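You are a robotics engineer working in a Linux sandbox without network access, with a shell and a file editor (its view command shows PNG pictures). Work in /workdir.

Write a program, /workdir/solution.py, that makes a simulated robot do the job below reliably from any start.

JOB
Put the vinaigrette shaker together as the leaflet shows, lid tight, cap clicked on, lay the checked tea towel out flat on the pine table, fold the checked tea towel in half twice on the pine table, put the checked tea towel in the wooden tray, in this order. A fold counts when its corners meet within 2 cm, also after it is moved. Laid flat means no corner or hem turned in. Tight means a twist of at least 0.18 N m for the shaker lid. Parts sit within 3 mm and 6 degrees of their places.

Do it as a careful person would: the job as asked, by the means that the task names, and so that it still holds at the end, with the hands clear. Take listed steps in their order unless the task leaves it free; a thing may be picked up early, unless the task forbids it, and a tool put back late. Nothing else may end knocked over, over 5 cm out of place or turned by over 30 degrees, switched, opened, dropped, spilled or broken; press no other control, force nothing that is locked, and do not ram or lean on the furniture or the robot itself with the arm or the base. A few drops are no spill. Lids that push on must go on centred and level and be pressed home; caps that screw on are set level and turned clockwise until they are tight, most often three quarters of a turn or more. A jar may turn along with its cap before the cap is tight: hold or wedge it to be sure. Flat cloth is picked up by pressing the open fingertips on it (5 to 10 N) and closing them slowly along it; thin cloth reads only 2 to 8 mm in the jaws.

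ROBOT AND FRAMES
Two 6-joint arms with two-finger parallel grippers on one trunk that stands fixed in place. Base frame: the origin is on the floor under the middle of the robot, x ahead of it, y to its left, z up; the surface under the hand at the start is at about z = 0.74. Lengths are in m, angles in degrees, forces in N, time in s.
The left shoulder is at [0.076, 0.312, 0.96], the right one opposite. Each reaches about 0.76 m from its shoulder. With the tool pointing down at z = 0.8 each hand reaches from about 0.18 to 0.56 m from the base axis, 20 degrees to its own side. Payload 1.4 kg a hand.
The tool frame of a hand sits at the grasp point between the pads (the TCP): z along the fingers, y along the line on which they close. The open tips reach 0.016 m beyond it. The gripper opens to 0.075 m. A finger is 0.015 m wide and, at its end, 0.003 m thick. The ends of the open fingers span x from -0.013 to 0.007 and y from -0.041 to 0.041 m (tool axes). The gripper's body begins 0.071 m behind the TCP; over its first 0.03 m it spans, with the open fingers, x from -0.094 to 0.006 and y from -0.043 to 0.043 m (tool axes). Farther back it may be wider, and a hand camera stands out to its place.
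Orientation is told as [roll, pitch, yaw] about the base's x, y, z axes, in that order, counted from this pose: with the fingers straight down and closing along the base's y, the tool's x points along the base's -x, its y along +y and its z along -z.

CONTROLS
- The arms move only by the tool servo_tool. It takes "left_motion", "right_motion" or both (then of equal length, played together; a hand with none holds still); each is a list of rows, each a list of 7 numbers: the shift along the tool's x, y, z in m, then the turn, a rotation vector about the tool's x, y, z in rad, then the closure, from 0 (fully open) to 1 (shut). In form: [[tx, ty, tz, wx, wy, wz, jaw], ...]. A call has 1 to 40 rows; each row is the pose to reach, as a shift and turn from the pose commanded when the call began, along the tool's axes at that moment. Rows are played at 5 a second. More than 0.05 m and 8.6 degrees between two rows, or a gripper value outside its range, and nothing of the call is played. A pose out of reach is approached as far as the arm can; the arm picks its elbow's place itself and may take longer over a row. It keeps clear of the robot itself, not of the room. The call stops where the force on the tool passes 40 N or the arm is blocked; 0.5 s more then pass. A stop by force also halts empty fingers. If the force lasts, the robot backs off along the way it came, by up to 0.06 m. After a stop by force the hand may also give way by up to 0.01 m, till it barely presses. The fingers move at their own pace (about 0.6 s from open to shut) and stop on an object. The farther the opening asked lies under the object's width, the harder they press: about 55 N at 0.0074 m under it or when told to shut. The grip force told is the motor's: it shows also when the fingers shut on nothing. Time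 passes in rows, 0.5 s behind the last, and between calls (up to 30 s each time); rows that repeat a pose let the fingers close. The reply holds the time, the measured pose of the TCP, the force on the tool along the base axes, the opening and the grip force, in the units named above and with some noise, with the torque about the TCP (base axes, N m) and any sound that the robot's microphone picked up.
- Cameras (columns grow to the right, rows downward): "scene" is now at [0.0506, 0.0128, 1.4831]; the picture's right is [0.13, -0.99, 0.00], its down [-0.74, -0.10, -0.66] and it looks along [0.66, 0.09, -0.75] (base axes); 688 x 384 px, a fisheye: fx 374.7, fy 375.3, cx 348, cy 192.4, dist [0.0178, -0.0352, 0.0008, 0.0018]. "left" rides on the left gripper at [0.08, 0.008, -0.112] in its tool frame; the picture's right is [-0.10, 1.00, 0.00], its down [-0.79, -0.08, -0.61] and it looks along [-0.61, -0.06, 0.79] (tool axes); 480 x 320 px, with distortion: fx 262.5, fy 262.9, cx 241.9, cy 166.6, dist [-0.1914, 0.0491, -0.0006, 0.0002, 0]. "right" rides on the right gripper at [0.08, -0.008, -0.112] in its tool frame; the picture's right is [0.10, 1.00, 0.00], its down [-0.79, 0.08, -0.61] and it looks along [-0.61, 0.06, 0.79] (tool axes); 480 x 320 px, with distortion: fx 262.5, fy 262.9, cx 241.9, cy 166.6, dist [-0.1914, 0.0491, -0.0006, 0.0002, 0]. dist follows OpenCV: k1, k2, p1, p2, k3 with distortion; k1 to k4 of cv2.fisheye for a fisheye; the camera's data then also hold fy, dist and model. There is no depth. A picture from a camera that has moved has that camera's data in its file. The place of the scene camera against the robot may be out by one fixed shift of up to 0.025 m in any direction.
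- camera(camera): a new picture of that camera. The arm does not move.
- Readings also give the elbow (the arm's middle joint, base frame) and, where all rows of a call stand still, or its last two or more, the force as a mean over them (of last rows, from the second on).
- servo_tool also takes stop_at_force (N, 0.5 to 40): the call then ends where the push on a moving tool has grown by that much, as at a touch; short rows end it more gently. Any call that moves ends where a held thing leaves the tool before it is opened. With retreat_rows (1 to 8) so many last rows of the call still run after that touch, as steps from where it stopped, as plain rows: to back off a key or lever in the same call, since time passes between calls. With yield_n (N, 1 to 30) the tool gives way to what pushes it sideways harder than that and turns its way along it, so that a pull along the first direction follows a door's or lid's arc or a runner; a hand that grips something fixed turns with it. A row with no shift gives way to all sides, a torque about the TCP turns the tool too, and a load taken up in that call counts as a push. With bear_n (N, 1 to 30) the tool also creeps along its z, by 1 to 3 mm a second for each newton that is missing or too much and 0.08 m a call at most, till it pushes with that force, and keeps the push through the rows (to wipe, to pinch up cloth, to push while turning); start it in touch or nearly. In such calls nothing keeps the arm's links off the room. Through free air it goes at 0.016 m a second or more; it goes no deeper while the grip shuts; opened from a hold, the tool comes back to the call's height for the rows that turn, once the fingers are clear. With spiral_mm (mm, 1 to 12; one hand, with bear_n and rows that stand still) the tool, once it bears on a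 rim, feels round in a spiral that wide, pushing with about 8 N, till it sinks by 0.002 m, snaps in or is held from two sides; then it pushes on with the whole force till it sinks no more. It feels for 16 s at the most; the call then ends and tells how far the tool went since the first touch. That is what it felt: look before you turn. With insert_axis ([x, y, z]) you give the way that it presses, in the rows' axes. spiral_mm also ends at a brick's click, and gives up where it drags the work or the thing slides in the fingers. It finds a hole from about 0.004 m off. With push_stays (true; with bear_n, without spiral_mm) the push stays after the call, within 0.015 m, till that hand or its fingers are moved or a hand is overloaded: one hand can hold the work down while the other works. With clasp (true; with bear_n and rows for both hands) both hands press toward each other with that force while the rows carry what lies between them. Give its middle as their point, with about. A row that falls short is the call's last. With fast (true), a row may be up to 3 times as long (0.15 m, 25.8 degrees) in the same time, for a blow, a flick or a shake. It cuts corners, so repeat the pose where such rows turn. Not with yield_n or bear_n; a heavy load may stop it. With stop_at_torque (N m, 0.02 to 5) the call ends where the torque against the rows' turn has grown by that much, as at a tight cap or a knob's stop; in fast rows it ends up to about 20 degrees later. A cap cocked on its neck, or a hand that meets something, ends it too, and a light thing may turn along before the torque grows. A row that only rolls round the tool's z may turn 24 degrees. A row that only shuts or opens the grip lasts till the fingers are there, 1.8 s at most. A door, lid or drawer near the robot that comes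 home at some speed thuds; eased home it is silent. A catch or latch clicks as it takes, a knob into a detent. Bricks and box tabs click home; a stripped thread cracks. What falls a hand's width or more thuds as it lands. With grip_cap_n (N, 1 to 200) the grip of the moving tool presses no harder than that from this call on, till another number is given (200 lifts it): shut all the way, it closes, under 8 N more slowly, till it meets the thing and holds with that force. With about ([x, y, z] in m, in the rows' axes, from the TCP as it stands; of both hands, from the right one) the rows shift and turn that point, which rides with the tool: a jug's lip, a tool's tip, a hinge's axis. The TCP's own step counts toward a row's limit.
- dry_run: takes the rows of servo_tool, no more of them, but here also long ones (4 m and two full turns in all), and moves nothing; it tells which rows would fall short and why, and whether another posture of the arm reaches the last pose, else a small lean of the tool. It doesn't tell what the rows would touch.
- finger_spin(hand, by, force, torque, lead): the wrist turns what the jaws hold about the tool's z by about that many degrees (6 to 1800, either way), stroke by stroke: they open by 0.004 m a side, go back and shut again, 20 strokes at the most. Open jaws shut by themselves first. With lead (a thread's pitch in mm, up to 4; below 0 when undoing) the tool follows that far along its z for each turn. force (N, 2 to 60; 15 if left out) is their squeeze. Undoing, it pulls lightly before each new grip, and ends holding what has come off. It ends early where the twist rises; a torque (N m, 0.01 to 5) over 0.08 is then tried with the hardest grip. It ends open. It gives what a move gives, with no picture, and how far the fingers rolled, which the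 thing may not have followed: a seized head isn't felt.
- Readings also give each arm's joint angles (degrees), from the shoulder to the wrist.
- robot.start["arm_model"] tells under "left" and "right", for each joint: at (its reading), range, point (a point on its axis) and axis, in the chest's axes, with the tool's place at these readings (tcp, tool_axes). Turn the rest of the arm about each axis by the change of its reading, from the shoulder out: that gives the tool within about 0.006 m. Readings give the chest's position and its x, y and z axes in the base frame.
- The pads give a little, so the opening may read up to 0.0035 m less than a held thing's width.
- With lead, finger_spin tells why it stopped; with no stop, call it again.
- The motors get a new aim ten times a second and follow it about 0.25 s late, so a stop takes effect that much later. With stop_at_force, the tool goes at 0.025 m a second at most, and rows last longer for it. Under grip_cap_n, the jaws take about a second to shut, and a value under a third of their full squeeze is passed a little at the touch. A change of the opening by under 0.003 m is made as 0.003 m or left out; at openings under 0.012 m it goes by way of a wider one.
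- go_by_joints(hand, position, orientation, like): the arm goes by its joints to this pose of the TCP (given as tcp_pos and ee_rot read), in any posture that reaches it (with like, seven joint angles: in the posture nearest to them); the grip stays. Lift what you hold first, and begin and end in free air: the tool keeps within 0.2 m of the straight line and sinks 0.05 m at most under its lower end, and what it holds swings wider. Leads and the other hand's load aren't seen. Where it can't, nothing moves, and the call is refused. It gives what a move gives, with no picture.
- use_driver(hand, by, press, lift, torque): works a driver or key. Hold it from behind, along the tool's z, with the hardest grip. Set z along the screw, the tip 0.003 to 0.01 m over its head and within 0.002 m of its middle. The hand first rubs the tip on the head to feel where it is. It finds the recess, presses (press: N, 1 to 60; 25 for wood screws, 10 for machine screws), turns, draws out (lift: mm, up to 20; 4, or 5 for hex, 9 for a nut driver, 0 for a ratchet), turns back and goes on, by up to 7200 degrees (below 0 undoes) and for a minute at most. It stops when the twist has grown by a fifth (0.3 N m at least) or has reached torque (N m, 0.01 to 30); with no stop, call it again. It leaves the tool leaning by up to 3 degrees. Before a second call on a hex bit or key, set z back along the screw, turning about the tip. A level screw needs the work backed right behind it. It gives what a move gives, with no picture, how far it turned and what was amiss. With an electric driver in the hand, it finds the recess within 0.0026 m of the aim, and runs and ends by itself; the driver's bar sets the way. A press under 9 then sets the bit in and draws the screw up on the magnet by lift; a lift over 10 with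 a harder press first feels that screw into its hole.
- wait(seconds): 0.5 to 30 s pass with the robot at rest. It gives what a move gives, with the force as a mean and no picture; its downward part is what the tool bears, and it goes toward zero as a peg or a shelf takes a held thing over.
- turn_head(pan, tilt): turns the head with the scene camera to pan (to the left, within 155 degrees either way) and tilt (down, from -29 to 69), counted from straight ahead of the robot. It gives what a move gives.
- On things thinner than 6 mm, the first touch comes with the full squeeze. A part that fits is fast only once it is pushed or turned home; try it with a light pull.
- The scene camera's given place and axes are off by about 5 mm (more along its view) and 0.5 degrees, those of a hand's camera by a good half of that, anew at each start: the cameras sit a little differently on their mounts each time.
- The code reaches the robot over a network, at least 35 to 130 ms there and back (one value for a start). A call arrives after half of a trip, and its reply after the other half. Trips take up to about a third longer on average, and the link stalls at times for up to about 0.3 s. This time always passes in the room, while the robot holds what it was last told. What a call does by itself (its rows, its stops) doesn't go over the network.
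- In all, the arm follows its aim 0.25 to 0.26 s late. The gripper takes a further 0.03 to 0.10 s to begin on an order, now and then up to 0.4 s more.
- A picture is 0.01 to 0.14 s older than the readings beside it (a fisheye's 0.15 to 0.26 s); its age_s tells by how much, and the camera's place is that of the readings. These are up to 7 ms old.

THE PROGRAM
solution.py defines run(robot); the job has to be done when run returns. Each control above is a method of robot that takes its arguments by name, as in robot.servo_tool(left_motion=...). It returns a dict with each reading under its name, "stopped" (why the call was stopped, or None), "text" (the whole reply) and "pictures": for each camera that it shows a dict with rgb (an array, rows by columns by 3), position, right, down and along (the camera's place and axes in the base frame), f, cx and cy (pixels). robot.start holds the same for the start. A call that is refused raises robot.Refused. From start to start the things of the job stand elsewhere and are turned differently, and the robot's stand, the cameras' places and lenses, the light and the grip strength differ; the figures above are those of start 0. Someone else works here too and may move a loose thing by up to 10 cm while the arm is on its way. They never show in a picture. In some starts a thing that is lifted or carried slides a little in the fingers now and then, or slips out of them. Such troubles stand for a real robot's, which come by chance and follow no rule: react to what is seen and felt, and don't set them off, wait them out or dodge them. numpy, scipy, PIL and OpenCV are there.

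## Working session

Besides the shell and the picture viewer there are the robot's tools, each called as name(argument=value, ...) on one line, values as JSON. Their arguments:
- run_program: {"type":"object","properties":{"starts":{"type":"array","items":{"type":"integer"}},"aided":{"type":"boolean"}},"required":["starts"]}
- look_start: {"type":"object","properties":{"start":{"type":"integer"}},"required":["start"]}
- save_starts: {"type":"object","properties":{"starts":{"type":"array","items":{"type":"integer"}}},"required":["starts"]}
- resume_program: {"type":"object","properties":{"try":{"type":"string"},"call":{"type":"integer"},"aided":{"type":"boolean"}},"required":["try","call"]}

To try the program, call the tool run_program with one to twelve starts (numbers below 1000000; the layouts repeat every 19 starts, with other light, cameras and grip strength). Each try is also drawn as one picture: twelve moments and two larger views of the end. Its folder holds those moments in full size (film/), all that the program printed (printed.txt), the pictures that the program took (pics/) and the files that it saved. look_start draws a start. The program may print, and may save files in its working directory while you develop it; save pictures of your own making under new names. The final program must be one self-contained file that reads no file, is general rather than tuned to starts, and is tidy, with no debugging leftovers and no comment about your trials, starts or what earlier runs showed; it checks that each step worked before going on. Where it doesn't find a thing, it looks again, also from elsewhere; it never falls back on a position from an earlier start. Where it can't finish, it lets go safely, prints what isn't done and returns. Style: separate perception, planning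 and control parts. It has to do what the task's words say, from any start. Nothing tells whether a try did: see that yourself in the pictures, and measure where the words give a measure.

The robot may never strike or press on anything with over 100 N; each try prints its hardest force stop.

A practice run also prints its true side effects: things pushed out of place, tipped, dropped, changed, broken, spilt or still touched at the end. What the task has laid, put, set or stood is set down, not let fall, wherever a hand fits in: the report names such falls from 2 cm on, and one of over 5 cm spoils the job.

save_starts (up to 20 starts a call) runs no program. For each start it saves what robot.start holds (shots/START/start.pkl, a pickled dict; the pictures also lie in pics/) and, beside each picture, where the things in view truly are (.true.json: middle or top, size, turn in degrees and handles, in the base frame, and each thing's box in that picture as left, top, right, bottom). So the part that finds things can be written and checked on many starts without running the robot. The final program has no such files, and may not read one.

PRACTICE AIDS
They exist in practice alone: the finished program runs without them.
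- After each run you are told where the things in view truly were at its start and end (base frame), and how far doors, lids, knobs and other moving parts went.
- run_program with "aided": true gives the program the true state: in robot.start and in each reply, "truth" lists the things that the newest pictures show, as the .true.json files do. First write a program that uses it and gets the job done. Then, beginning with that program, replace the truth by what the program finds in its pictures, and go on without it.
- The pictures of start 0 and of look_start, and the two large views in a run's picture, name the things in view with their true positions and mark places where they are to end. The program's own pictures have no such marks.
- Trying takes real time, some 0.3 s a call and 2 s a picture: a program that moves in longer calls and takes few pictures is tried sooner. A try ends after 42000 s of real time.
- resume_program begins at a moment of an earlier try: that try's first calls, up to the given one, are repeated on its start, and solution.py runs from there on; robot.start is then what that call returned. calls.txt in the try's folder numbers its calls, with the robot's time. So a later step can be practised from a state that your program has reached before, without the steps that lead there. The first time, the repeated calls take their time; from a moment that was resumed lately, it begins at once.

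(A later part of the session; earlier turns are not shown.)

```bash
cd /workdir/dev; cat src/60_towel.py
```

```text
def fingertips(arm):
    return arm.pose.to_base(TIPS)


class ClothHandler:
    """Pinches, carries and lets go of cloth."""

    EMPTY = 0.0003

    def __init__(self, rig, layout, parts):
        self.rig, self.layout = rig, layout
        self.room = Room(layout, parts, heap=False)
        self.grips = {}

    def survey(self):
        return Cloth(self.rig.look(), self.layout)

    def glance(self, arm, point):
        return Cloth(self.rig.look(arm), self.layout, patch(point))

    def close_look(self, point, way=-UP):
        """The cloth about a point, seen by the nearer hand that can get there."""
        for arm in sorted(self.rig.arms, key=lambda arm: norm(point - arm.chain.base)):
            if pose := plan_view(self.rig.arms, arm, point, self.room, way):
                self.rig.travel(arm, pose, 0.87, hold=3, gap=WIDEST)
                keep("close", point, way, arm.name)  #DBG
                return self.glance(arm, point)
        raise Trouble("no hand gets a close view of the towel")

    def hover(self, poses):
        """Brings the open hands over {arm: Pose}, to where their cameras have a good view."""
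        self.rig.follow({arm: [overhead(arm, pose.shifted(vec(0, 0.06 * arm.side, 0))), overhead(arm, pose, pose.p[2] + 0.065)]
                         for arm, pose in poses.items()}, hold=3, gap=WIDEST, grip_cap_n=200)

    def press(self, poses, force):
        """Sets the fingertips down at {arm: Pose}. Returns how far over these they came to rest."""
        pushes, low = dict.fromkeys(poses, 0.0), {arm: pose.raised(0.004) for arm, pose in poses.items()}
        self.rig.straight(low, pace=0.006, free=False)
        for _ in range(7):
            light = [arm for arm in poses if arm.force[2] < force - 2]
            if not light:
                break
            for arm in light:
                pushes[arm] += min(force - arm.force[2], 4 if arm.force[2] < 3 else 7)
            self.rig.follow({arm: [low[arm]] for arm in light}, least=2, push={arm: -UP * pushes[arm] for arm in light}, free=False)
        trace("pressed", [(mm(a.pose.p - p.p), round(a.force[2], 1)) for a, p in poses.items()])  #DBG
        return {arm: arm.pose.p[2] - pose.p[2] for arm, pose in poses.items()}

    def press_on(self, poses, gap, force, within=0.0025):
        """The same for open hands that hover, and are first brought to within so much of their places."""
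        high = {arm: pose.raised(0.02) for arm, pose in poses.items()}
        self.rig.straight(high, pace=0.015, gap=gap)
        self.rig.settle(high, within=within, tries=4)
        return self.press(poses, force)

    def level(self, arms, gap):
        """Tips the pressing hands till both fingers of each bear."""
        bounds, last = {arm: [-math.inf, math.inf] for arm in arms}, dict.fromkeys(arms, 0)
        log = {arm: [] for arm in arms}  #DBG
        for _ in range(9):
            goals = {}
            for arm in arms:
                axes, roll = arm.pose.R, math.degrees(arm.pose.R[2, 1])
                lever = (arm.torque - np.cross(axes @ TIPS, arm.force)) @ unit(np.cross(axes[:, 1], UP)) / max(arm.force[2], 3)
                log[arm].append(mm(lever))  #DBG
                if abs(lever) > 0.22 * gap:
                    way, bounds[arm][int(lever < 0)] = np.sign(lever), roll
                    step = np.clip((bounds[arm][int(lever > 0)] - roll) * way / 2, 0.2, 0.8 * min(2 * abs(lever) / gap, 1) ** 2 + 0.1)
                    goals[arm], last[arm] = rolled(arm.target, way * (step + 0.3 * (way != last[arm]))), way
            if not goals:
                break
            self.rig.nudge(goals)
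        trace("level", list(log.values()))  #DBG

    def work_jaws(self, goals, gap, rows):
        """Opens or shuts the fingers on cloth while the hands go to {arm: Pose}.

        Cloth that gives in the jaws ends a call as if it had been dropped, so the call is taken up again.
        """
        push, before = {arm: arm.load for arm in goals}, {arm: (arm.goal, arm.course, arm.load) for arm in goals}
        for _ in range(4):
            with contextlib.suppress(Dropped):
                return self.rig.follow({arm: [pose] for arm, pose in goals.items()}, gap=gap, push=push, least=rows, hold=3, free=False)
            for arm in goals:
                arm.gap, (arm.goal, arm.course, arm.load), rows = arm.opening, before[arm], 2
            with contextlib.suppress(Dropped):
                self.rig.play({arm: [Step(arm.goal, arm.gap, arm.load)] for arm in goals}, free=False)

    def pinch(self, inwards, sags, advance=0.0):
        """Shuts the pressing fingers along the cloth and lifts them clear.

        {arm: bearing} leads into the cloth; the hands may advance that way as they shut.
        """
        self.work_jaws({arm: arm.target.shifted(heading(inward) * advance) for arm, inward in inwards.items()}, 0, rows=3)
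        self.rig.straight({arm: arm.pose.raised(0.006) for arm in inwards}, pace=0.01)
        self.grips.update({arm: Grip(station_of(arm), inward, sags[arm]) for arm, inward in inwards.items()})
        trace("pinched", [(a.name, a.opening, round(yaw_of(a.pose)), round(angle_between(a.pose.R[:, 2], -UP)), towel_held(a)) for a in inwards])  #DBG
        self.check_grips()

    def approach(self, poses):
        """Hovers over {arm: Pose}. A hand that holds the towel leans out of the way."""
        if None in poses.values():
            raise Trouble("the towel's edge is out of reach")
        for holder, (arm, pose) in itertools.product(self.grips, poses.items()):
            self.rig.straight({holder: giving_way(self.rig.arms, holder, arm, [pose, overhead(arm, pose, pose.p[2] + 0.065)])}, pace=0.012)
        self.hover(poses)

    def press_ridges(self, sheet, ridges, gap):
        """Sets the open fingers down for {arm: Ridge}, after a close look at each place. Returns what `pinch` takes."""
        inwards = {arm: sheet.yaw + ridge.inward for arm, ridge in ridges.items()}
        points = {arm: sheet.at(*ridge.spot) + heading(inwards[arm]) * ridge.inset for arm, ridge in ridges.items()}
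        poses = {arm: plan_ridge(arm, points[arm], inwards[arm], self.room, gap, ridge.pitch, ridge.leeway)
                 for arm, ridge in ridges.items()}
        self.approach(poses)
        for arm, ridge in ridges.items():
            cloth, inward = self.glance(arm, points[arm]), heading(inwards[arm])
            seen = sheet.seen_again(ridge.spot, cloth)
            beyond = None if seen is None else cloth.edge_offset(seen, heading(inwards[arm] + 90), -inward, (-0.02, 0.02), 0.03)
            trace("ridge", arm.name, None if seen is None else mm(seen - sheet.at(*ridge.spot)), beyond and mm(beyond))  #DBG
            if seen is None:
                raise Trouble("the towel is not where it was")
            poses[arm] = poses[arm].shifted(seen + inward * (ridge.inset - (beyond or 0)) - points[arm])
        sags = self.press_on(poses, gap, 10, 0.0015)
        self.level(poses, gap)
        return inwards, sags

    def smooth_out(self, goals, gap):
        """Opens the pressing fingers while the hands go to {arm: Pose}, which flattens the ridges that they had pinched up."""
        self.work_jaws(goals, gap, rows=8)
        self.rig.relax(*goals)
        self.release(*goals, gap=gap)

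    def pat(self, corners, puller=None):
        """Turns {arm: Corner} down. The fingers stay off the cloth on their way, as they would drag it along.

        A `puller` then draws its corner outward while the other hand keeps pressing.
        """
        strokes = {arm: stroke for arm, corner in corners.items() if (stroke := plan_stroke(self.rig.arms, arm, corner, self.room, 0.008))}
        if not strokes:
            return
        self.rig.follow({arm: [overhead(arm, stroke[0], 0.86), stroke[0].raised(0.025)] for arm, stroke in strokes.items()}, gap=0.008)
        sags = self.press({arm: stroke[0] for arm, stroke in strokes.items()}, 5)
        self.rig.follow({arm: [pose.raised(max(sags[arm], -0.002)) for pose in stroke[1:-1]] for arm, stroke in strokes.items()}, pace=0.008)
        self.press({arm: stroke[-1] for arm, stroke in strokes.items()}, 7)
        if puller and len(strokes) > 1:
            routes = {arm: [arm.target.shifted(-0.02 * corners[arm].inward * (arm is puller))] for arm in strokes}
            if puller.margin(routes[puller][0]) > 1:
                self.rig.follow(routes, pace=0.004, push={arm: arm.load for arm in strokes}, free=False)
                trace("pulled", [(mm(a.pose.p - a.target.p), a.force) for a in strokes])  #DBG
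                self.rig.relax(*strokes)
        self.rig.straight({arm: arm.target.raised(0.02) for arm in strokes}, pace=0.012, hold=0)
        self.rig.straight({arm: overhead(arm, stroke[0], 0.86) for arm, stroke in strokes.items()}, hold=0)
        trace("patted", [arm.name for arm in strokes])  #DBG

    def check_grips(self):
        for arm in self.grips:
            if arm.opening < self.EMPTY:
                raise Dropped(f"the {arm.name} hand has no hold on the towel")

    def carry(self, ways, pace=0.025, **options):
        """Takes the fingertips together along {arm: [Station]}, and goes on if the cloth only gave in the jaws."""
        routes = plan_carry(self.rig.arms, ways)
        trace("carry", round(min(arm_gap(self.rig.arms, dict(zip(routes, ps))) for ps in zip(*routes.values())), 3), [(max(round(angle_between(p.R[:, 2], -UP)) for p in r), round(angle_between(r[-1].R[:, 2], -UP)), round(yaw_of(r[-1])), round(1000 * norm(r[-1].to_base(TIPS) - ways[a][-1].point))) for a, r in routes.items()])  #DBG
        for _ in range(3):
            with contextlib.suppress(Dropped):
                self.rig.follow(routes, pace=pace, **options)
                break
            self.check_grips()
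            reached = np.argmin(sum(norm(np.array([pose.p for pose in route]) - arm.pose.p) for arm, route in routes.items()))
            routes = {arm: route[reached:] for arm, route in routes.items()}
        self.check_grips()

    def release(self, *arms, gap=0.045):
        """Opens the fingers and takes them up over everything."""
        for arm in arms:
            self.grips.pop(arm, None)
        self.work_jaws({arm: arm.target for arm in arms}, gap, rows=5)
        self.rig.straight({arm: overhead(arm, arm.target, arm.target.p[2] + 0.05) for arm in arms}, pace=0.012, hold=0)
        self.rig.straight({arm: overhead(arm, arm.target.shifted(vec(0, 0.04 * arm.side, 0))) for arm in arms}, hold=0)

    def put_down(self, *arms):
        """Lowers what the hands hold onto whatever lies under them and lets go."""
        heights = ndimage.maximum_filter(self.layout.heights * ~self.layout.leaflet, 19)
        stations = {arm: station_of(arm) for arm in arms}
        for station in stations.values():
            station.point[2] = TABLE + 0.018 + self.layout.at(station.point[None], heights)[0]
        self.rig.follow(plan_carry(self.rig.arms, {arm: [station] for arm, station in stations.items()}), pace=0.02)
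        self.release(*arms)

    def free_hands(self):
        """Sets the towel down in the middle of the bare pine, if it is held, and parks the hands."""
        self.grips = {arm: grip for arm, grip in self.grips.items() if arm.opening >= self.EMPTY}
        with contextlib.suppress(Trouble):
            if idle := [arm for arm in self.rig.arms if arm not in self.grips]:
                self.release(*idle)
                park(self.rig, *idle)
            if self.grips:
                self.carry(plan_setting_down(self.layout, {arm: station_of(arm) for arm in self.grips}))
                self.put_down(*self.grips)
        if self.grips:
            self.release(*self.grips)
        park(self.rig)


class Spreader(ClothHandler):
    """Opens the towel out and lays it flat, with a long hem toward the robot.

    `side` tells in which direction the hands go as they lay cloth down, or which long hem is meant.
    """

    AWAY, BACK = 1, -1
    INSET, PULL = 0.02, 3
    HELD_INSET, GATHERED = 0.032, 0.046

    def __init__(self, rig, layout, parts):
        super().__init__(rig, layout, parts)
        self.place = plan_spread(layout)
        self.depths = 0.195, self.place.centre[0] + room_beyond(layout, self.place)

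    @staticmethod
    def gap_for(corner):
        return 0.042 if corner.sound else 0.052

    def corner_pose(self, arm, corner, facing, inset=INSET):
        """The pose astride a corner, as near to its tip as the hand can get; or None."""
        poses = (plan_pinch(self.rig.arms, arm, corner.tip + corner.inward * (inset + deeper), astride(corner, facing),
                            self.room, self.gap_for(corner)) for deeper in (0, 0.012, 0.025))
        return next(filter(None, poses), None)

    def take_corners(self, corners, facing, inset=INSET):
        """Pinches {arm: Corner}, after a close look at each. A hand that misses tries again, farther in."""
        poses = {arm: self.corner_pose(arm, corner, facing, inset) for arm, corner in corners.items()}
        if None in poses.values():
            raise Trouble("a corner of the towel is out of reach")
        self.hover(poses)
        for arm, corner in corners.items():
            cloth = self.glance(arm, corner.tip)
            seen = cloth.corner_near(corner, 0.025) or cloth.corner_toward(-corner.inward, corner.tip, 0.07)
            trace("corner", arm.name, round(corner.angle), corner.sound, seen and (round(seen.angle), mm(seen.tip - corner.tip), near_truth(seen.tip)))  #DBG
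            if seen is None:
                raise Trouble("the towel is not where it was")
            corners = {**corners, arm: replace(corner, tip=seen.tip, inward=seen.inward if seen.angle < 110 else corner.inward)}
            poses[arm] = self.corner_pose(arm, corners[arm], facing, inset) or poses[arm]
        gap = max(map(self.gap_for, corners.values()))
        sags = self.press_on(poses, gap, 8)
        self.level([arm for arm in corners if corners[arm].sound], gap)
        try:
            self.pinch({arm: bearing(corner.inward) for arm, corner in corners.items()}, sags)
        except Dropped:
            if inset > self.INSET + 0.012:
                raise
            missed = {arm: corner for arm, corner in corners.items() if arm.opening < self.EMPTY}
            self.release(*missed)
            self.take_corners(missed, facing, inset + 0.007)

    def span(self):
        return norm(fingertips(self.rig.left) - fingertips(self.rig.right))

    def station(self, arm, along, height, span, trailing):
        """A hand's station over the towel's place. Its corner points at the other's, and `trailing` degrees away from the robot."""
        station = self.grips[arm].station(self.place.at(along, arm.side * span / 2, TABLE + height), self.place.yaw - arm.side * (90 - trailing))
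        return Station(vec(np.clip(station.point[0], *self.depths), station.point[1:]), np.clip(station.yaw, -95, 95), UPRIGHT)

    def pull(self, force):
        return {arm: heading(self.place.yaw + 90 * arm.side) * force for arm in self.rig.arms}

    def abreast(self, stations, span, trailing, pull=0, **options):
        """Takes both hands, `span` apart, through (along, height) stations."""
        self.carry({arm: [self.station(arm, *station, span, trailing) for station in stations] for arm in self.rig.arms},
                   push=self.pull(pull), **options)

    def stretch(self, station, trailing):
        """Lifts the towel and moves the hands apart till it holds them back. Returns its length between them."""
        span = self.span() - 0.015
        self.carry({arm: [replace(station_of(arm), point=at_height(fingertips(arm), max(fingertips(arm)[2], TABLE + 0.12)))]
                    for arm in self.rig.arms}, hold=0)
        for wanted in np.arange(span, 0.68, 0.02):
            self.abreast([station], wanted, trailing, free=wanted == span)
            tension = -np.mean([arm.force @ way for arm, way in self.pull(1).items()])
            if tension > self.PULL and wanted > span:
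                trace("stretched", span, wanted, self.span(), tension, towel_truth(self.rig.look() and None))  #DBG
                return self.span() - 0.001 * (tension - self.PULL)
        raise Dropped("the towel does not come taut between the hands")

    def trail(self):
        """Hangs the towel from the right hand and trails it over the table. Returns its lowest corner."""
        right, y, lower = self.rig.right, min(self.place.centre[1] + 0.17, 0.07), 0
        start = station_of(right)
        self.carry({right: [replace(start, point=at_height(start.point, 0.9) + vec(0.2 * (0.4 - start.point[0]), 0, 0))]}, hold=0)
        for last in (False, False, True):
            self.carry({right: [Station(vec(0.42, y - 0.06, 1.12), 20, UPRIGHT), Station(vec(0.4, y, 1.37 - lower), 30, UPRIGHT)]}, hold=6)
            self.carry({right: [Station(vec(0.4, y - aside, z - lower), yaw, UPRIGHT)
                                for aside, z, yaw in ((0.1, 1.31, 0), (0.3, 1.17, -40), (0.52, 1.0, -70))]})
            tip = self.survey().corner_toward(heading(90))
            trace("trailed", tip and (tip.tip, round(tip.angle), near_truth(tip.tip)))  #DBG
            if tip is None:
                raise Dropped("the towel does not trail on the table")
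            if (last or tip.angle < 115) and self.corner_pose(self.rig.left, tip, False):
                return tip
            lower = np.clip(lower + 0.9 * (y - 0.2 - tip.tip[1]), 0, 0.14)
        raise Trouble("the towel's lowest corner is out of reach")

    def show(self, side):
        """Lays out the towel, which hangs doubled between the hands, so that the corner of one half shows."""
        way = [(side * along - 0.008, height) for along, height in ((-0.165, 0.35), (-0.02, 0.225), (0.06, 0.16), (0.133, 0.08))]
        self.abreast(way, self.stretch(way[0], 0) - 0.004, 0, 1)
        cloth = self.survey()
        trace("shown", side, [(round(c.angle), c.sound, mm(norm(c.tip - fingertips(self.rig.right))), near_truth(c.tip, 0.03)) for c in cloth.corners if c.tip[0] * side < 0.4 * side])  #DBG
        return cloth

    def open_out(self, cloth, *hints):
        """From any heap: hangs the towel by a corner and takes the lowest one too, so that a third one shows.

        If the two are opposite corners, one hand changes over to the third and the towel is laid out.
        """
        (left, right), upper = self.rig.arms, 0
        first = next((corner for corner in [*hints, *first_corners(cloth)] if self.corner_pose(right, corner, False)), None)
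        if first is None:
            raise Trouble("the towel is out of reach")
        self.take_corners({right: first}, False if first.sound else None)
        self.take_corners({left: self.trail()}, False)
        for side in (self.AWAY, self.BACK):
            cloth, held = self.show(side), {arm: fingertips(arm) for arm in self.rig.arms}
            if self.span() < 0.5:
                break
            upper = upper_half(cloth, *held.values()) if side == self.AWAY else -upper
            if third := third_corner(cloth, held, upper):
                self.put_down(third[0])
                self.take_corners(dict([third]), side == self.BACK)
                return self.lay_out(-side, 0.02)
        self.put_down(left, right)

    def hem(self, cloth, side, blunt=False):
        """The corners, by hand, at the ends of a long hem; None unless both are sound, or may be `blunt`."""
        ways = {arm: heading(self.place.yaw + arm.side * (90 - 45 * side)) for arm in self.rig.arms}
        corners = {arm: cloth.corner_toward(way) for arm, way in ways.items()}
        if not all(corner and (corner.sound or blunt) for corner in corners.values()) or len(cloth.top.points) < (75 if blunt else 35):
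            return None
        corners = {arm: corner if corner.sound else replace(corner, inward=-ways[arm]) for arm, corner in corners.items()}
        length = norm(np.subtract(*(cloth.top.spot(corner.tip) for corner in corners.values())))
        across = corners[self.rig.left].tip - corners[self.rig.right].tip
        trace("hem", side, blunt, mm(length), mm(norm(across)), round(bearing(across)), [(round(c.angle), near_truth(c.tip)) for c in corners.values()])  #DBG
        return corners if (10.5 if blunt else 11.8) * CHECK < length < 13.2 * CHECK and abs(bearing(across) - 90) < 30 else None

    def lay_out(self, side, doubt=0.008):
        """Hangs the towel from the held corners and lays it out.

        The hands part as they open, so that no finger pushes slack into a hem. Beside the board they stay in the air.
        """
        arms, trailing, drop = self.rig.arms, -45 * side, self.place.size[0] - self.HELD_INSET
        *way, end = [(side * (drop - self.place.size[0] / 2 + ahead), height) for ahead, height in laying(drop, 0.03, doubt)]
        span = self.stretch((way[0][0] + 0.05 * side, drop + 0.02), trailing)
        self.abreast(way[:1], span, trailing, self.PULL, hold=5)
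        spy("hang")  #DBG
        ends = {arm: self.station(arm, *end, span, trailing) for arm in arms}
        parting = {arm: heading(self.place.yaw + arm.side * (90 + trailing))
                   * np.clip(self.layout.tray.distance(ends[arm].point) - 0.035, 0, self.GATHERED / 2) for arm in arms}
        pressing = [arm for arm in arms if self.layout.board.distance(ends[arm].point) > 0.05]
        for arm in arms:
            ends[arm].point[2] += 0 if arm in pressing else BOARD_HEIGHT + 0.002
            ends[arm] = plan_landing(arms, arm, ends[arm], parting[arm], self.room)
        self.carry({arm: [replace(self.station(arm, *station, span, trailing), lean=ends[arm].lean) for station in way[1:]] + [ends[arm]]
                    for arm in arms}, 0.016, push=self.pull(self.PULL))
        spy("landed")  #DBG
        if pressing:
            self.press({arm: arm.target.raised(-end[1]) for arm in pressing}, 7)
        self.smooth_out({arm: arm.target.shifted(parting[arm]) for arm in arms}, self.GATHERED)

    def lay_again(self, cloth, side):
        """Takes a long hem, by choice the one on this side, and lays the towel out anew. Returns which, or 0 if none shows."""
        for blunt, each in itertools.product((False, True), (side, -side)):
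            if corners := self.hem(cloth, each, blunt):
                self.take_corners(corners, each == self.AWAY)
                trace("pass", each, "blunt" if blunt else "astride")  #DBG
                self.lay_out(each)
                return each
        return 0

    def smooth(self, sheet):
        """Turns the corners down and draws each diagonal taut."""
        for far, near in itertools.permutations(self.rig.arms):
            self.pat({near: sheet.corner(self.BACK, near.side), far: sheet.corner(self.AWAY, far.side)}, far)

    def open_sheet(self, cloth):
        """The towel as a Sheet if most of it lies open with a long hem toward the robot, or else None."""
        if len(cloth.top.points) < 60:
            return None
        sheet = Sheet(cloth, self.place.yaw)
        trace("flat?", len(sheet.weave.points), mm(sheet.size), mm(sheet.sides()), mm(sheet.raggedness()), [int(c.sound) for c in cloth.corners], round(sheet.yaw), mm(sheet.at(-sheet.size[0] / 2, 0)[0]), *sides())  #DBG
        return sheet if 0.28 < sheet.size[0] < 0.39 and sheet.size[1] > 0.42 and abs(sheet.yaw) < 25 else None

    def lies_well(self, sheet):
        """Whether the sheet has its full size and lies within reach for folding."""
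        return ((sheet.size > (0.345, 0.485)).all() and (sheet.sides() > (0.335, 0.475)).all()
                and -0.012 < sheet.at(-sheet.size[0] / 2, 0)[0] - NEAREST_HEM < 0.03 and abs(sheet.yaw) < 12)

    def spread(self, *hints, rounds=40):
        """Lays the towel out till it lies flat, and returns it as a Sheet. `hints` are corners known to be its own."""
        side, passes, patted = self.BACK, 0, False
        for count in range(rounds):
            cloth = self.survey()
            trace("laid", count, towel_truth()); mark(f"laid{count}", self)  #DBG
            sheet = self.open_sheet(cloth)
            ready = sheet is not None and self.lies_well(sheet)
            if ready and patted and sheet.raggedness() < 0.014:
                return sheet
            patted = ready and not patted
            try:
                if patted:
                    self.smooth(sheet)
                elif passes < 5 and (side := self.lay_again(cloth, -side)):
                    passes += 1
                else:
                    side, passes = self.BACK, 0
                    self.open_out(cloth, *hints * (count == 0))
                park(self.rig)
            except Trouble as trouble:
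                print(f"While laying the towel out: {trouble}.")
                trace("TROUBLE", trouble)  #DBG
                side, passes = -side, passes + 1
                self.free_hands()
        raise Trouble("the towel does not come to lie flat")
```

```bash
cd /workdir/dev; cat src/32_cloth_planning.py src/64_stow.py
```

```text
TIPS = vec(-0.001, 0, 0.016)
USUAL_TOWEL, NEAREST_HEM = (0.35, 0.49), 0.225
PRESS_DEPTH = 0.025


def plan_spread(layout):
    """Where the towel is to lie, with a long hem toward the robot: off the tray, and off the board if it can be."""
    options, paper = [], cKDTree(WORKTOP.points(0)[layout.leaflet][:, :2])
    tray, board = (slab.outline(0.02)[0] for slab in (layout.tray, layout.board))
    for y, yaw in itertools.product(np.arange(-0.25, 0.1, 0.005), range(-6, 7, 2)):
        spread = Slab(vec(NEAREST_HEM + 0.005 + USUAL_TOWEL[0] / 2, y), yaw, USUAL_TOWEL)
        wants = (3 * (0.03 - spread.distance(tray).min()), 0.025 - spread.distance(board).min(),
                 0.06 - paper.query(spread.outline(0.03)[0])[0].min())
        options.append((np.square(np.maximum(wants, 0)).sum() + (yaw / 300) ** 2 + (y / 30) ** 2, spread))
    return best(options)


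def room_beyond(layout, spread):
    """How far from the middle of its place, away from the robot, the towel may hang without touching the leaflet."""
    paper = (WORKTOP.points(0)[layout.leaflet][:, :2] - spread.centre) @ spread.axes.T
    ahead = paper[abs(paper[:, 1]) < spread.size[1] / 2 + 0.02, 0]
    return min(ahead.min(initial=1.0) - 0.015, 0.615 - spread.centre[0])


def lane(layout):
    """Between which values of y the pine is bare, from the tray to the board."""
    return layout.tray.corners()[:, 1].max(), layout.board.corners()[:, 1].min()


def tips_at(point, axes):
    """The tool's pose in which the fingertips stand on a point."""
    return Pose(point - axes @ TIPS + UP * 0.007 * abs(axes[2, 0]), axes)


def yaw_of(pose):
    """The yaw that a tool would have if it were swung to point down."""
    return bearing(-(rotation_between(pose.R[:, 2], -UP) @ pose.R[:, 0]))


def lean_of(pose):
    return unit(at_height(pose.R[:, 2], 0)) * angle_between(pose.R[:, 2], -UP)


@dataclass
class Station:
    """Where a hand that carries cloth is to have its fingertips, and its yaw.

    `lean` is the level vector, in degrees, along which it would like to point its fingers.
    """
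    point: np.ndarray
    yaw: float
    lean: np.ndarray

    def toward(self, other, share):
        return Station(*(a + (b - a) * share for a, b in zip(vars(self).values(), vars(other).values())))

    @property
    def fingers(self):
        return rotation(np.cross(self.lean, UP)) @ -UP


UPRIGHT = np.zeros(3)


def station_of(arm):
    """The station of an arm's target. The yaw is counted on from the arm's outward bearing."""
    pose, out = arm.target, arm.outward(arm.target.p)
    return Station(pose.to_base(TIPS), out + wrap(yaw_of(pose) - out), lean_of(pose))


@dataclass
class Grip:
    """How a hand took the cloth: its station, the bearing from there into the cloth, and how high the table read."""
    taken: Station
    inward: float
    sag: float

    def station(self, point, inward, lean=UPRIGHT):
        """The station at a point in which the cloth leaves the fingers as it did, but at the bearing `inward`."""
        turn = wrap(inward - self.inward)
        return Station(point + UP * self.sag, self.taken.yaw + turn, rotation(UP * turn) @ self.taken.lean + lean)


def subdivided(ways):
    """The ways, {arm: [Station]}, from where the arms are and in short steps that they take together."""
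    ways = {arm: [station_of(arm)] + way for arm, way in ways.items()}
    counts = np.max([[math.ceil(max(norm(b.point - a.point) / 0.04, abs(b.yaw - a.yaw) / 15, 0.5))
                      for a, b in zip(way, way[1:])] for way in ways.values()], axis=0)
    return {arm: [a.toward(b, k / count) for a, b, count in zip(way, way[1:], counts) for k in range(1, count + 1)]
            for arm, way in ways.items()}


def strain(arms, postures, stations):
    """How much {arm: joint angles} miss {arm: Station} and crowd the robot itself, as residuals."""
    residuals, postures = [], {arm: postures.get(arm, arm.goal) for arm in arms}
    for arm, station in stations.items():
        pose = arm.chain.true_pose(postures[arm], arm.errors)
        body, wrist = pose.to_base(BODY_CORNERS), pose.to_base(Chain.WRIST) - arm.chain.base
        residuals += [(pose.to_base(TIPS) - station.point) / 0.0002, wrap(yaw_of(pose) - station.yaw) / 2,
                      (pose.R[:, 2] - station.fingers) / 0.4, max(0.06 - wrist @ heading(postures[arm][0]), 0) / 0.004,
                      np.maximum(10 - np.minimum(postures[arm] - Chain.LOW, Chain.HIGH - postures[arm]), 0) / 1.5,
                      np.maximum(0.012 - body_gaps(arm.chain.balls(postures[arm])), 0) / 0.002,
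                      np.maximum(0.012 - np.minimum(platform_gaps(body), body[:, 2] - TABLE - TRAY_HEIGHT), 0) / 0.002]
    return vec(*residuals, np.maximum(0.036 - arm_gaps(postures), 0) / 0.004)


def plan_carry(arms, ways):
    """The poses along {arm: [Station]}. The hands lean as far as reach and the room between them call for."""
    tracks, routes, count = subdivided(ways), {arm: [] for arm in ways}, len(ways)
    low, high = np.tile(Chain.LOW + 2, count), np.tile(Chain.HIGH - 2, count)
    joints = np.clip(vec(*(arm.goal for arm in tracks)), low + 0.1, high - 0.1)
    for stations in zip(*tracks.values()):
        stations, last = dict(zip(tracks, stations)), joints
        joints = least_squares(lambda q: vec(strain(arms, dict(zip(tracks, q.reshape(-1, 6))), stations), (q - last) / 40),
                               last, bounds=(low, high), x_scale=10, ftol=1e-3, max_nfev=25).x
        for (arm, station), q in zip(stations.items(), joints.reshape(-1, 6)):
            routes[arm].append(arm.chain.true_pose(q, arm.errors))
            if norm(routes[arm][-1].to_base(TIPS) - station.point) > 0.03:
                raise Trouble(f"the {arm.name} arm does not reach {np.round(station.point, 2)}")
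    return routes


def footing(layout, point, margin=0.008):
    """The point on the table, or on the board where that lies within a margin."""
    return at_height(point, TABLE + BOARD_HEIGHT * (layout.board.distance(point) < margin))


def plan_pinch(arms, arm, point, yaws, room, gap):
    """A pose with both fingertips level on a point, at one of the yaws, a list of (cost, yaw); or None."""
    options, point = [], footing(room.layout, point)
    for (cost, yaw), pitch in itertools.product(yaws, (0, 8, -8, 16, -16, 24, -24, 32, -32, 40, -40)):
        pose = tips_at(point, tool_axes(yaw, pitch))
        cost += abs(pitch) / 16 + awkwardness(arm, pose, room, gap, sink=PRESS_DEPTH)
        if cost < math.inf:
            spare = min(arm_gap(arms, {arm: each}) for each in (pose, pose.raised(0.04)))
            options.append((cost + 8 * max(1 - spare / 0.04, 0) if spare > 0.005 else math.inf, pose))
    return best(options)


def astride(corner, facing=None):
    """The yaws at which the fingers stand on either side of a corner; by choice with the camera
    over the cloth if `facing` is true, and on the other side if it is false."""
    inward = bearing(corner.inward)
    return [(abs(turn) / 12 + 6 * (facing is not None and facing != (side == 180)), inward + side + turn)
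            for side in (0, 180) for turn in (0, 15, -15, 30, -30, 45, -45)]


def first_corners(cloth):
    """Where to take a heap, in the order of how likely each place is one of the towel's own corners."""
    if not len(cloth.contour):
        return []
    corners = sorted(cloth.corners, key=lambda corner: (not corner.sound, corner.angle > 105, abs(corner.angle - 90) if corner.sound else -corner.tip[0]))
    tips = [replace(tip, inward=heading(way + 180)) for way in (0, -90, 90, 180) if (tip := cloth.tip_toward(heading(way)))]
    lies_ahead = np.ptp(cloth.contour[:, 0]) > np.ptp(cloth.contour[:, 1])
    return [corner for corner in corners if corner.sound] + tips[:int(lies_ahead)] + corners + tips


def upper_half(cloth, left, right):
    """Which half lies on top when the towel trails toward the robot, doubled between corners at these two points.

    It is the one whose stripes show in the middle: 1 if its corner lies to the left, -1 to the right, 0 if unsure.
    """
    way = bearing(left - right)
    checks = (cloth.checks - (left + right)[:2] / 2) @ np.array([heading(way)[:2], heading(way + 90)[:2]]).T
    checks = checks[(abs(checks[:, 0]) < 0.13) & (checks[:, 1] < 0.08)]
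    pairs = cKDTree(checks).query_pairs(1.3 * CHECK, output_type="ndarray")
    slants = np.angle((checks[pairs[:, 1]] - checks[pairs[:, 0]]) @ (1, 1j), deg=True) % 180
    families = [slants[abs(slants - middle) < 30] for middle in (45, 135)]
    if min(map(len, families)) < 4:
        return 0
    skew = 180 - sum(map(np.median, families))
    trace("upper", skew)  #DBG
    return int(np.sign(skew)) if abs(skew) > 4 else 0


def third_corner(cloth, held, upper):
    """The corner of the upper half when the towel is doubled between two hands at {arm: point}.

    Returns the arm that a short hem joins to it, and the corner; None if it does not show.
    """
    options = []
    for corner, (arm, other) in itertools.product(cloth.corners, itertools.permutations(held)):
        if arm.side != -upper and 0.38 < norm(corner.tip - held[other]) < 0.49 and 0.18 < norm(corner.tip - held[arm]) < 0.36:
            run = len(cloth.run_to(corner).points)
            trace("third", arm.name, round(corner.angle), corner.sound, run, near_truth(corner.tip, 0.03))  #DBG
            options.append((-run if run >= (4 if upper else 18) else math.inf, (arm, corner)))
    return best(options)


def plan_landing(arms, arm, station, onward, room):
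    """The station, leant so that both fingertips stand level on the table and can go on by a shift."""
    pose = plan_pinch(arms, arm, station.point + onward, [(abs(turn) / 8, station.yaw + turn) for turn in (0, 15, -15, 30, -30)], room, 0.05)
    if pose is None:
        return station
    return Station(station.point, station.yaw + wrap(yaw_of(pose) - station.yaw), lean_of(pose))


def plan_setting_down(layout, stations):
    """The ways on which hands at {arm: Station} draw a towel to the middle of the bare pine."""
    middle, points = np.mean(lane(layout)), [station.point for station in stations.values()]
    half = min(norm(points[0] - points[-1]) / 2, 0.2)
    asides = (half, half) if len(points) > 1 else (-0.08, 0.1)
    return {arm: [replace(station, point=at_height(station.point, max(station.point[2], TABLE + 0.12)))]
            + [Station(vec(x, middle + arm.side * aside, TABLE + height), np.clip(station.yaw, -70, 70), UPRIGHT)
               for x, aside, height in zip((0.34, 0.46), asides, (0.3, 0.08))] for arm, station in stations.items()}


@dataclass
class Ridge:
    """Where a hand gathers a sheet along its edge: at a spot counted from the middle, and `inset` in from there at the
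    bearing `inward` from the sheet's axis. The fingers point `pitch` degrees, give or take `leeway`, into the cloth."""
    spot: np.ndarray
    inward: float
    inset: float = 0.012
    pitch: float = 0
    leeway: float = 22


def plan_ridge(arm, point, inward, room, gap, pitch, leeway):
    """A pose that gathers the cloth along a hem, with the fingers pointing about `pitch` into the cloth; or None."""
    poses = [(lean * side, tips_at(footing(room.layout, point), tool_axes(inward + 90 - 90 * side, lean)))
             for side in (1, -1) for lean in range(-42, 43, 3)]
    return best((((lean - pitch) / leeway) ** 2 + 0.5 * awkwardness(arm, pose, room, gap, sink=PRESS_DEPTH), pose) for lean, pose in poses)


def plan_stroke(arms, arm, corner, room, gap):
    """The poses of fingertips that start on the cloth and turn a raised corner outward and down; or None."""
    yaws = [(abs(turn) / 45, arm.outward(corner.tip) + turn) for turn in range(-90, 91, 15)]
    for last in (0.012, 0.02):
        end = corner.tip + corner.inward * last
        if pose := plan_pinch(arms, arm, end, yaws, room, gap):
            arc = (0.06, 0), (0.058, 0.005), (0.046, 0.006), (0.037, 0.014), (0.027, 0.018), (last + 0.005, 0.014), (last, 0.007), (last, 0)
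            return [pose.shifted(footing(room.layout, corner.tip + corner.inward * inside, 0.02 if height else 0.008)
                                 - footing(room.layout, end) + UP * height) for inside, height in arc]
    return None


def plan_view(arms, arm, point, room, way=-UP):
    """The pose from which a hand's camera sees a point over its fingertips, as nearly along `way` as it can; or None."""
    ray, options = arm.mount.R @ unit(vec(0, -0.33, 1)), []
    for slant, spin in itertools.product(range(-20, 51, 10), range(0, 360, 15)):
        sight = rotation(np.cross(heading(arm.outward(point)), UP) * slant) @ way
        axes = rotation(sight * spin) @ rotation_between(ray, sight)
        pose = Pose(point - 0.21 * sight - axes @ arm.mount.p, axes)
        cost = abs(slant) / 4 + awkwardness(arm, pose, room, WIDEST, 0.02)
        if cost < math.inf and arm_gap(arms, {arm: pose}) > 0.03:
            options.append((cost, pose))
    return best(options)


def giving_way(arms, holder, other, poses):
    """The pose in which a hand keeps its fingertips where they are and leaves the other arm room for its poses."""
    stations, postures = {holder: station_of(holder)}, [other.joints_for(pose) for pose in poses]
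    fit = least_squares(lambda q: vec(*(strain(arms, {holder: q, other: posture}, stations) for posture in postures)),
                        np.clip(holder.goal, Chain.LOW + 2.1, Chain.HIGH - 2.1), bounds=(Chain.LOW + 2, Chain.HIGH - 2),
                        x_scale=10, ftol=1e-3, max_nfev=40)
    return holder.chain.true_pose(fit.x, holder.errors)


def rolled(pose, angle):
    """The pose, tipped about its fingertips so that one finger comes down and the other goes up."""
    return pose.turned(rotation(unit(np.cross(pose.R[:, 1], UP)) * angle), pose.to_base(TIPS))


def draping(height, tension):
    """How far short of its end a hand is that holds cloth at this height, with the weight of `tension` pulling it back."""
    hanging = math.sqrt(height * height + 2 * height * tension)
    return hanging - tension * math.asinh(hanging / tension)


def laying(drop, drag, doubt=0.02, floor=0.008, grip=0.4):
    """The (distance from the end, height) stations of hands that lay out cloth which hangs `drop` below them.

    They glide in at a shallow angle, so that the table draws the hem out instead of turning it under,
    and then go `drag` farther than the cloth is long, so that it stays taut.
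    """
    glide = [(-4 * doubt - 0.005, drop + doubt), (-4 * doubt, drop + doubt - 0.01), (0, drop - doubt - 0.01)]
    stations = [(ahead - drop - drag, height) for ahead, height in glide]
    for height in np.arange(drop - doubt - 0.035, floor + 0.017, -0.025):
        ahead = -drag * math.sqrt(height / drop) - draping(height, grip * (drop - height))
        stations.append((max(ahead, stations[-1][0]), height))
    return stations + [(0, floor)]


def scooping(point, yaw, gap, lean=45, slant=0):
    """The pose of a right hand that reaches under a hem which runs at the bearing `yaw`, with its lower fingertip on a point.

    A `slant` of the fingers along the hem keeps the hand's camera off the robot.
    """
    axes = tool_axes(yaw, lean, yaw + 90) @ rotation(vec(0, slant, 0))
    return Pose(point - axes @ (TIPS - vec(0, gap / 2 + 0.002, 0)), axes)


def folding_over(rise):
    """The (distance from the lower edge, height, slope) stations of an edge that is laid back over cloth that lies.

    The more they `rise`, the longer the upper half gets. They end beyond the lower edge, which draws the upper half taut.
    """
    return [(0.2, 0.165 + rise, 90), (0.107, 0.124 + rise, 72), (0.048, 0.068 + rise / 2, 32), (-0.012, 0.014, 0)]


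class Stower(ClothHandler):
    """Moves the folded towel into the tray without letting it hang."""

    def turn_to_tray(self, sheet):
        """Presses on the towel and slides it to lie beside the tray, square to it. The sheet's axis runs to its crease."""
        right, tray = self.rig.right, self.layout.tray
        start, end = sheet.at(0, 0), tray.at(0, TRAY_SIZE[1] / 2 + 0.06 + sheet.half(0))
        turn = wrap(tray.yaw - 90 - sheet.yaw)
        poses = [tips_at(start + (end - start) * share, tool_axes(sheet.yaw + 90 + turn * share)) for share in np.linspace(0, 1, 9)]
        self.hover({right: poses[0]})
        sag = self.press_on({right: poses[0]}, WIDEST, 6, 0.005)[right]
        self.level([right], WIDEST)
        tilt = poses[0].R.T @ right.target.R
        self.rig.follow({right: [Pose(pose.p + UP * sag, pose.R @ tilt) for pose in poses[1:]]}, pace=0.012, push={right: -UP * 6})
        trace("slid", right.force)  #DBG
        self.rig.relax(right)
        self.release(right, gap=WIDEST)
        park(self.rig, right)

    def draw_in(self, sheet, lift=0.05, inset=0.018, flatten=True):
        """Takes the towel by the middle of its crease and draws it low over the tray's wall."""
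        right, tray, wall = self.rig.right, self.layout.tray, TRAY_SIZE[1] / 2
        self.pinch(*self.press_ridges(sheet, {right: Ridge(sheet.size / 2 * (1, 0), 180, inset, 10)}, 0.056))
        spy("pinched", right); trace("pinch3", *uv(sheet.yaw))  #DBG
        way = [(wall + 0.04, 0.7 * lift), (wall, lift), (0.05, lift), (0, 0.8 * lift), (inset + 0.014 - wall, 0.018)]
        self.carry({right: [self.grips[right].station(tray.at(0.005, across, TABLE + height), tray.yaw + 90) for across, height in way]}, 0.012)
        spy("in"); trace("in", *uv(sheet.yaw))  #DBG
        if flatten:
            self.press({right: right.target.raised(-0.01)}, 7)
            self.smooth_out({right: right.target}, 0.056)
        else:
            self.release(right)
        park(self.rig, right)
```

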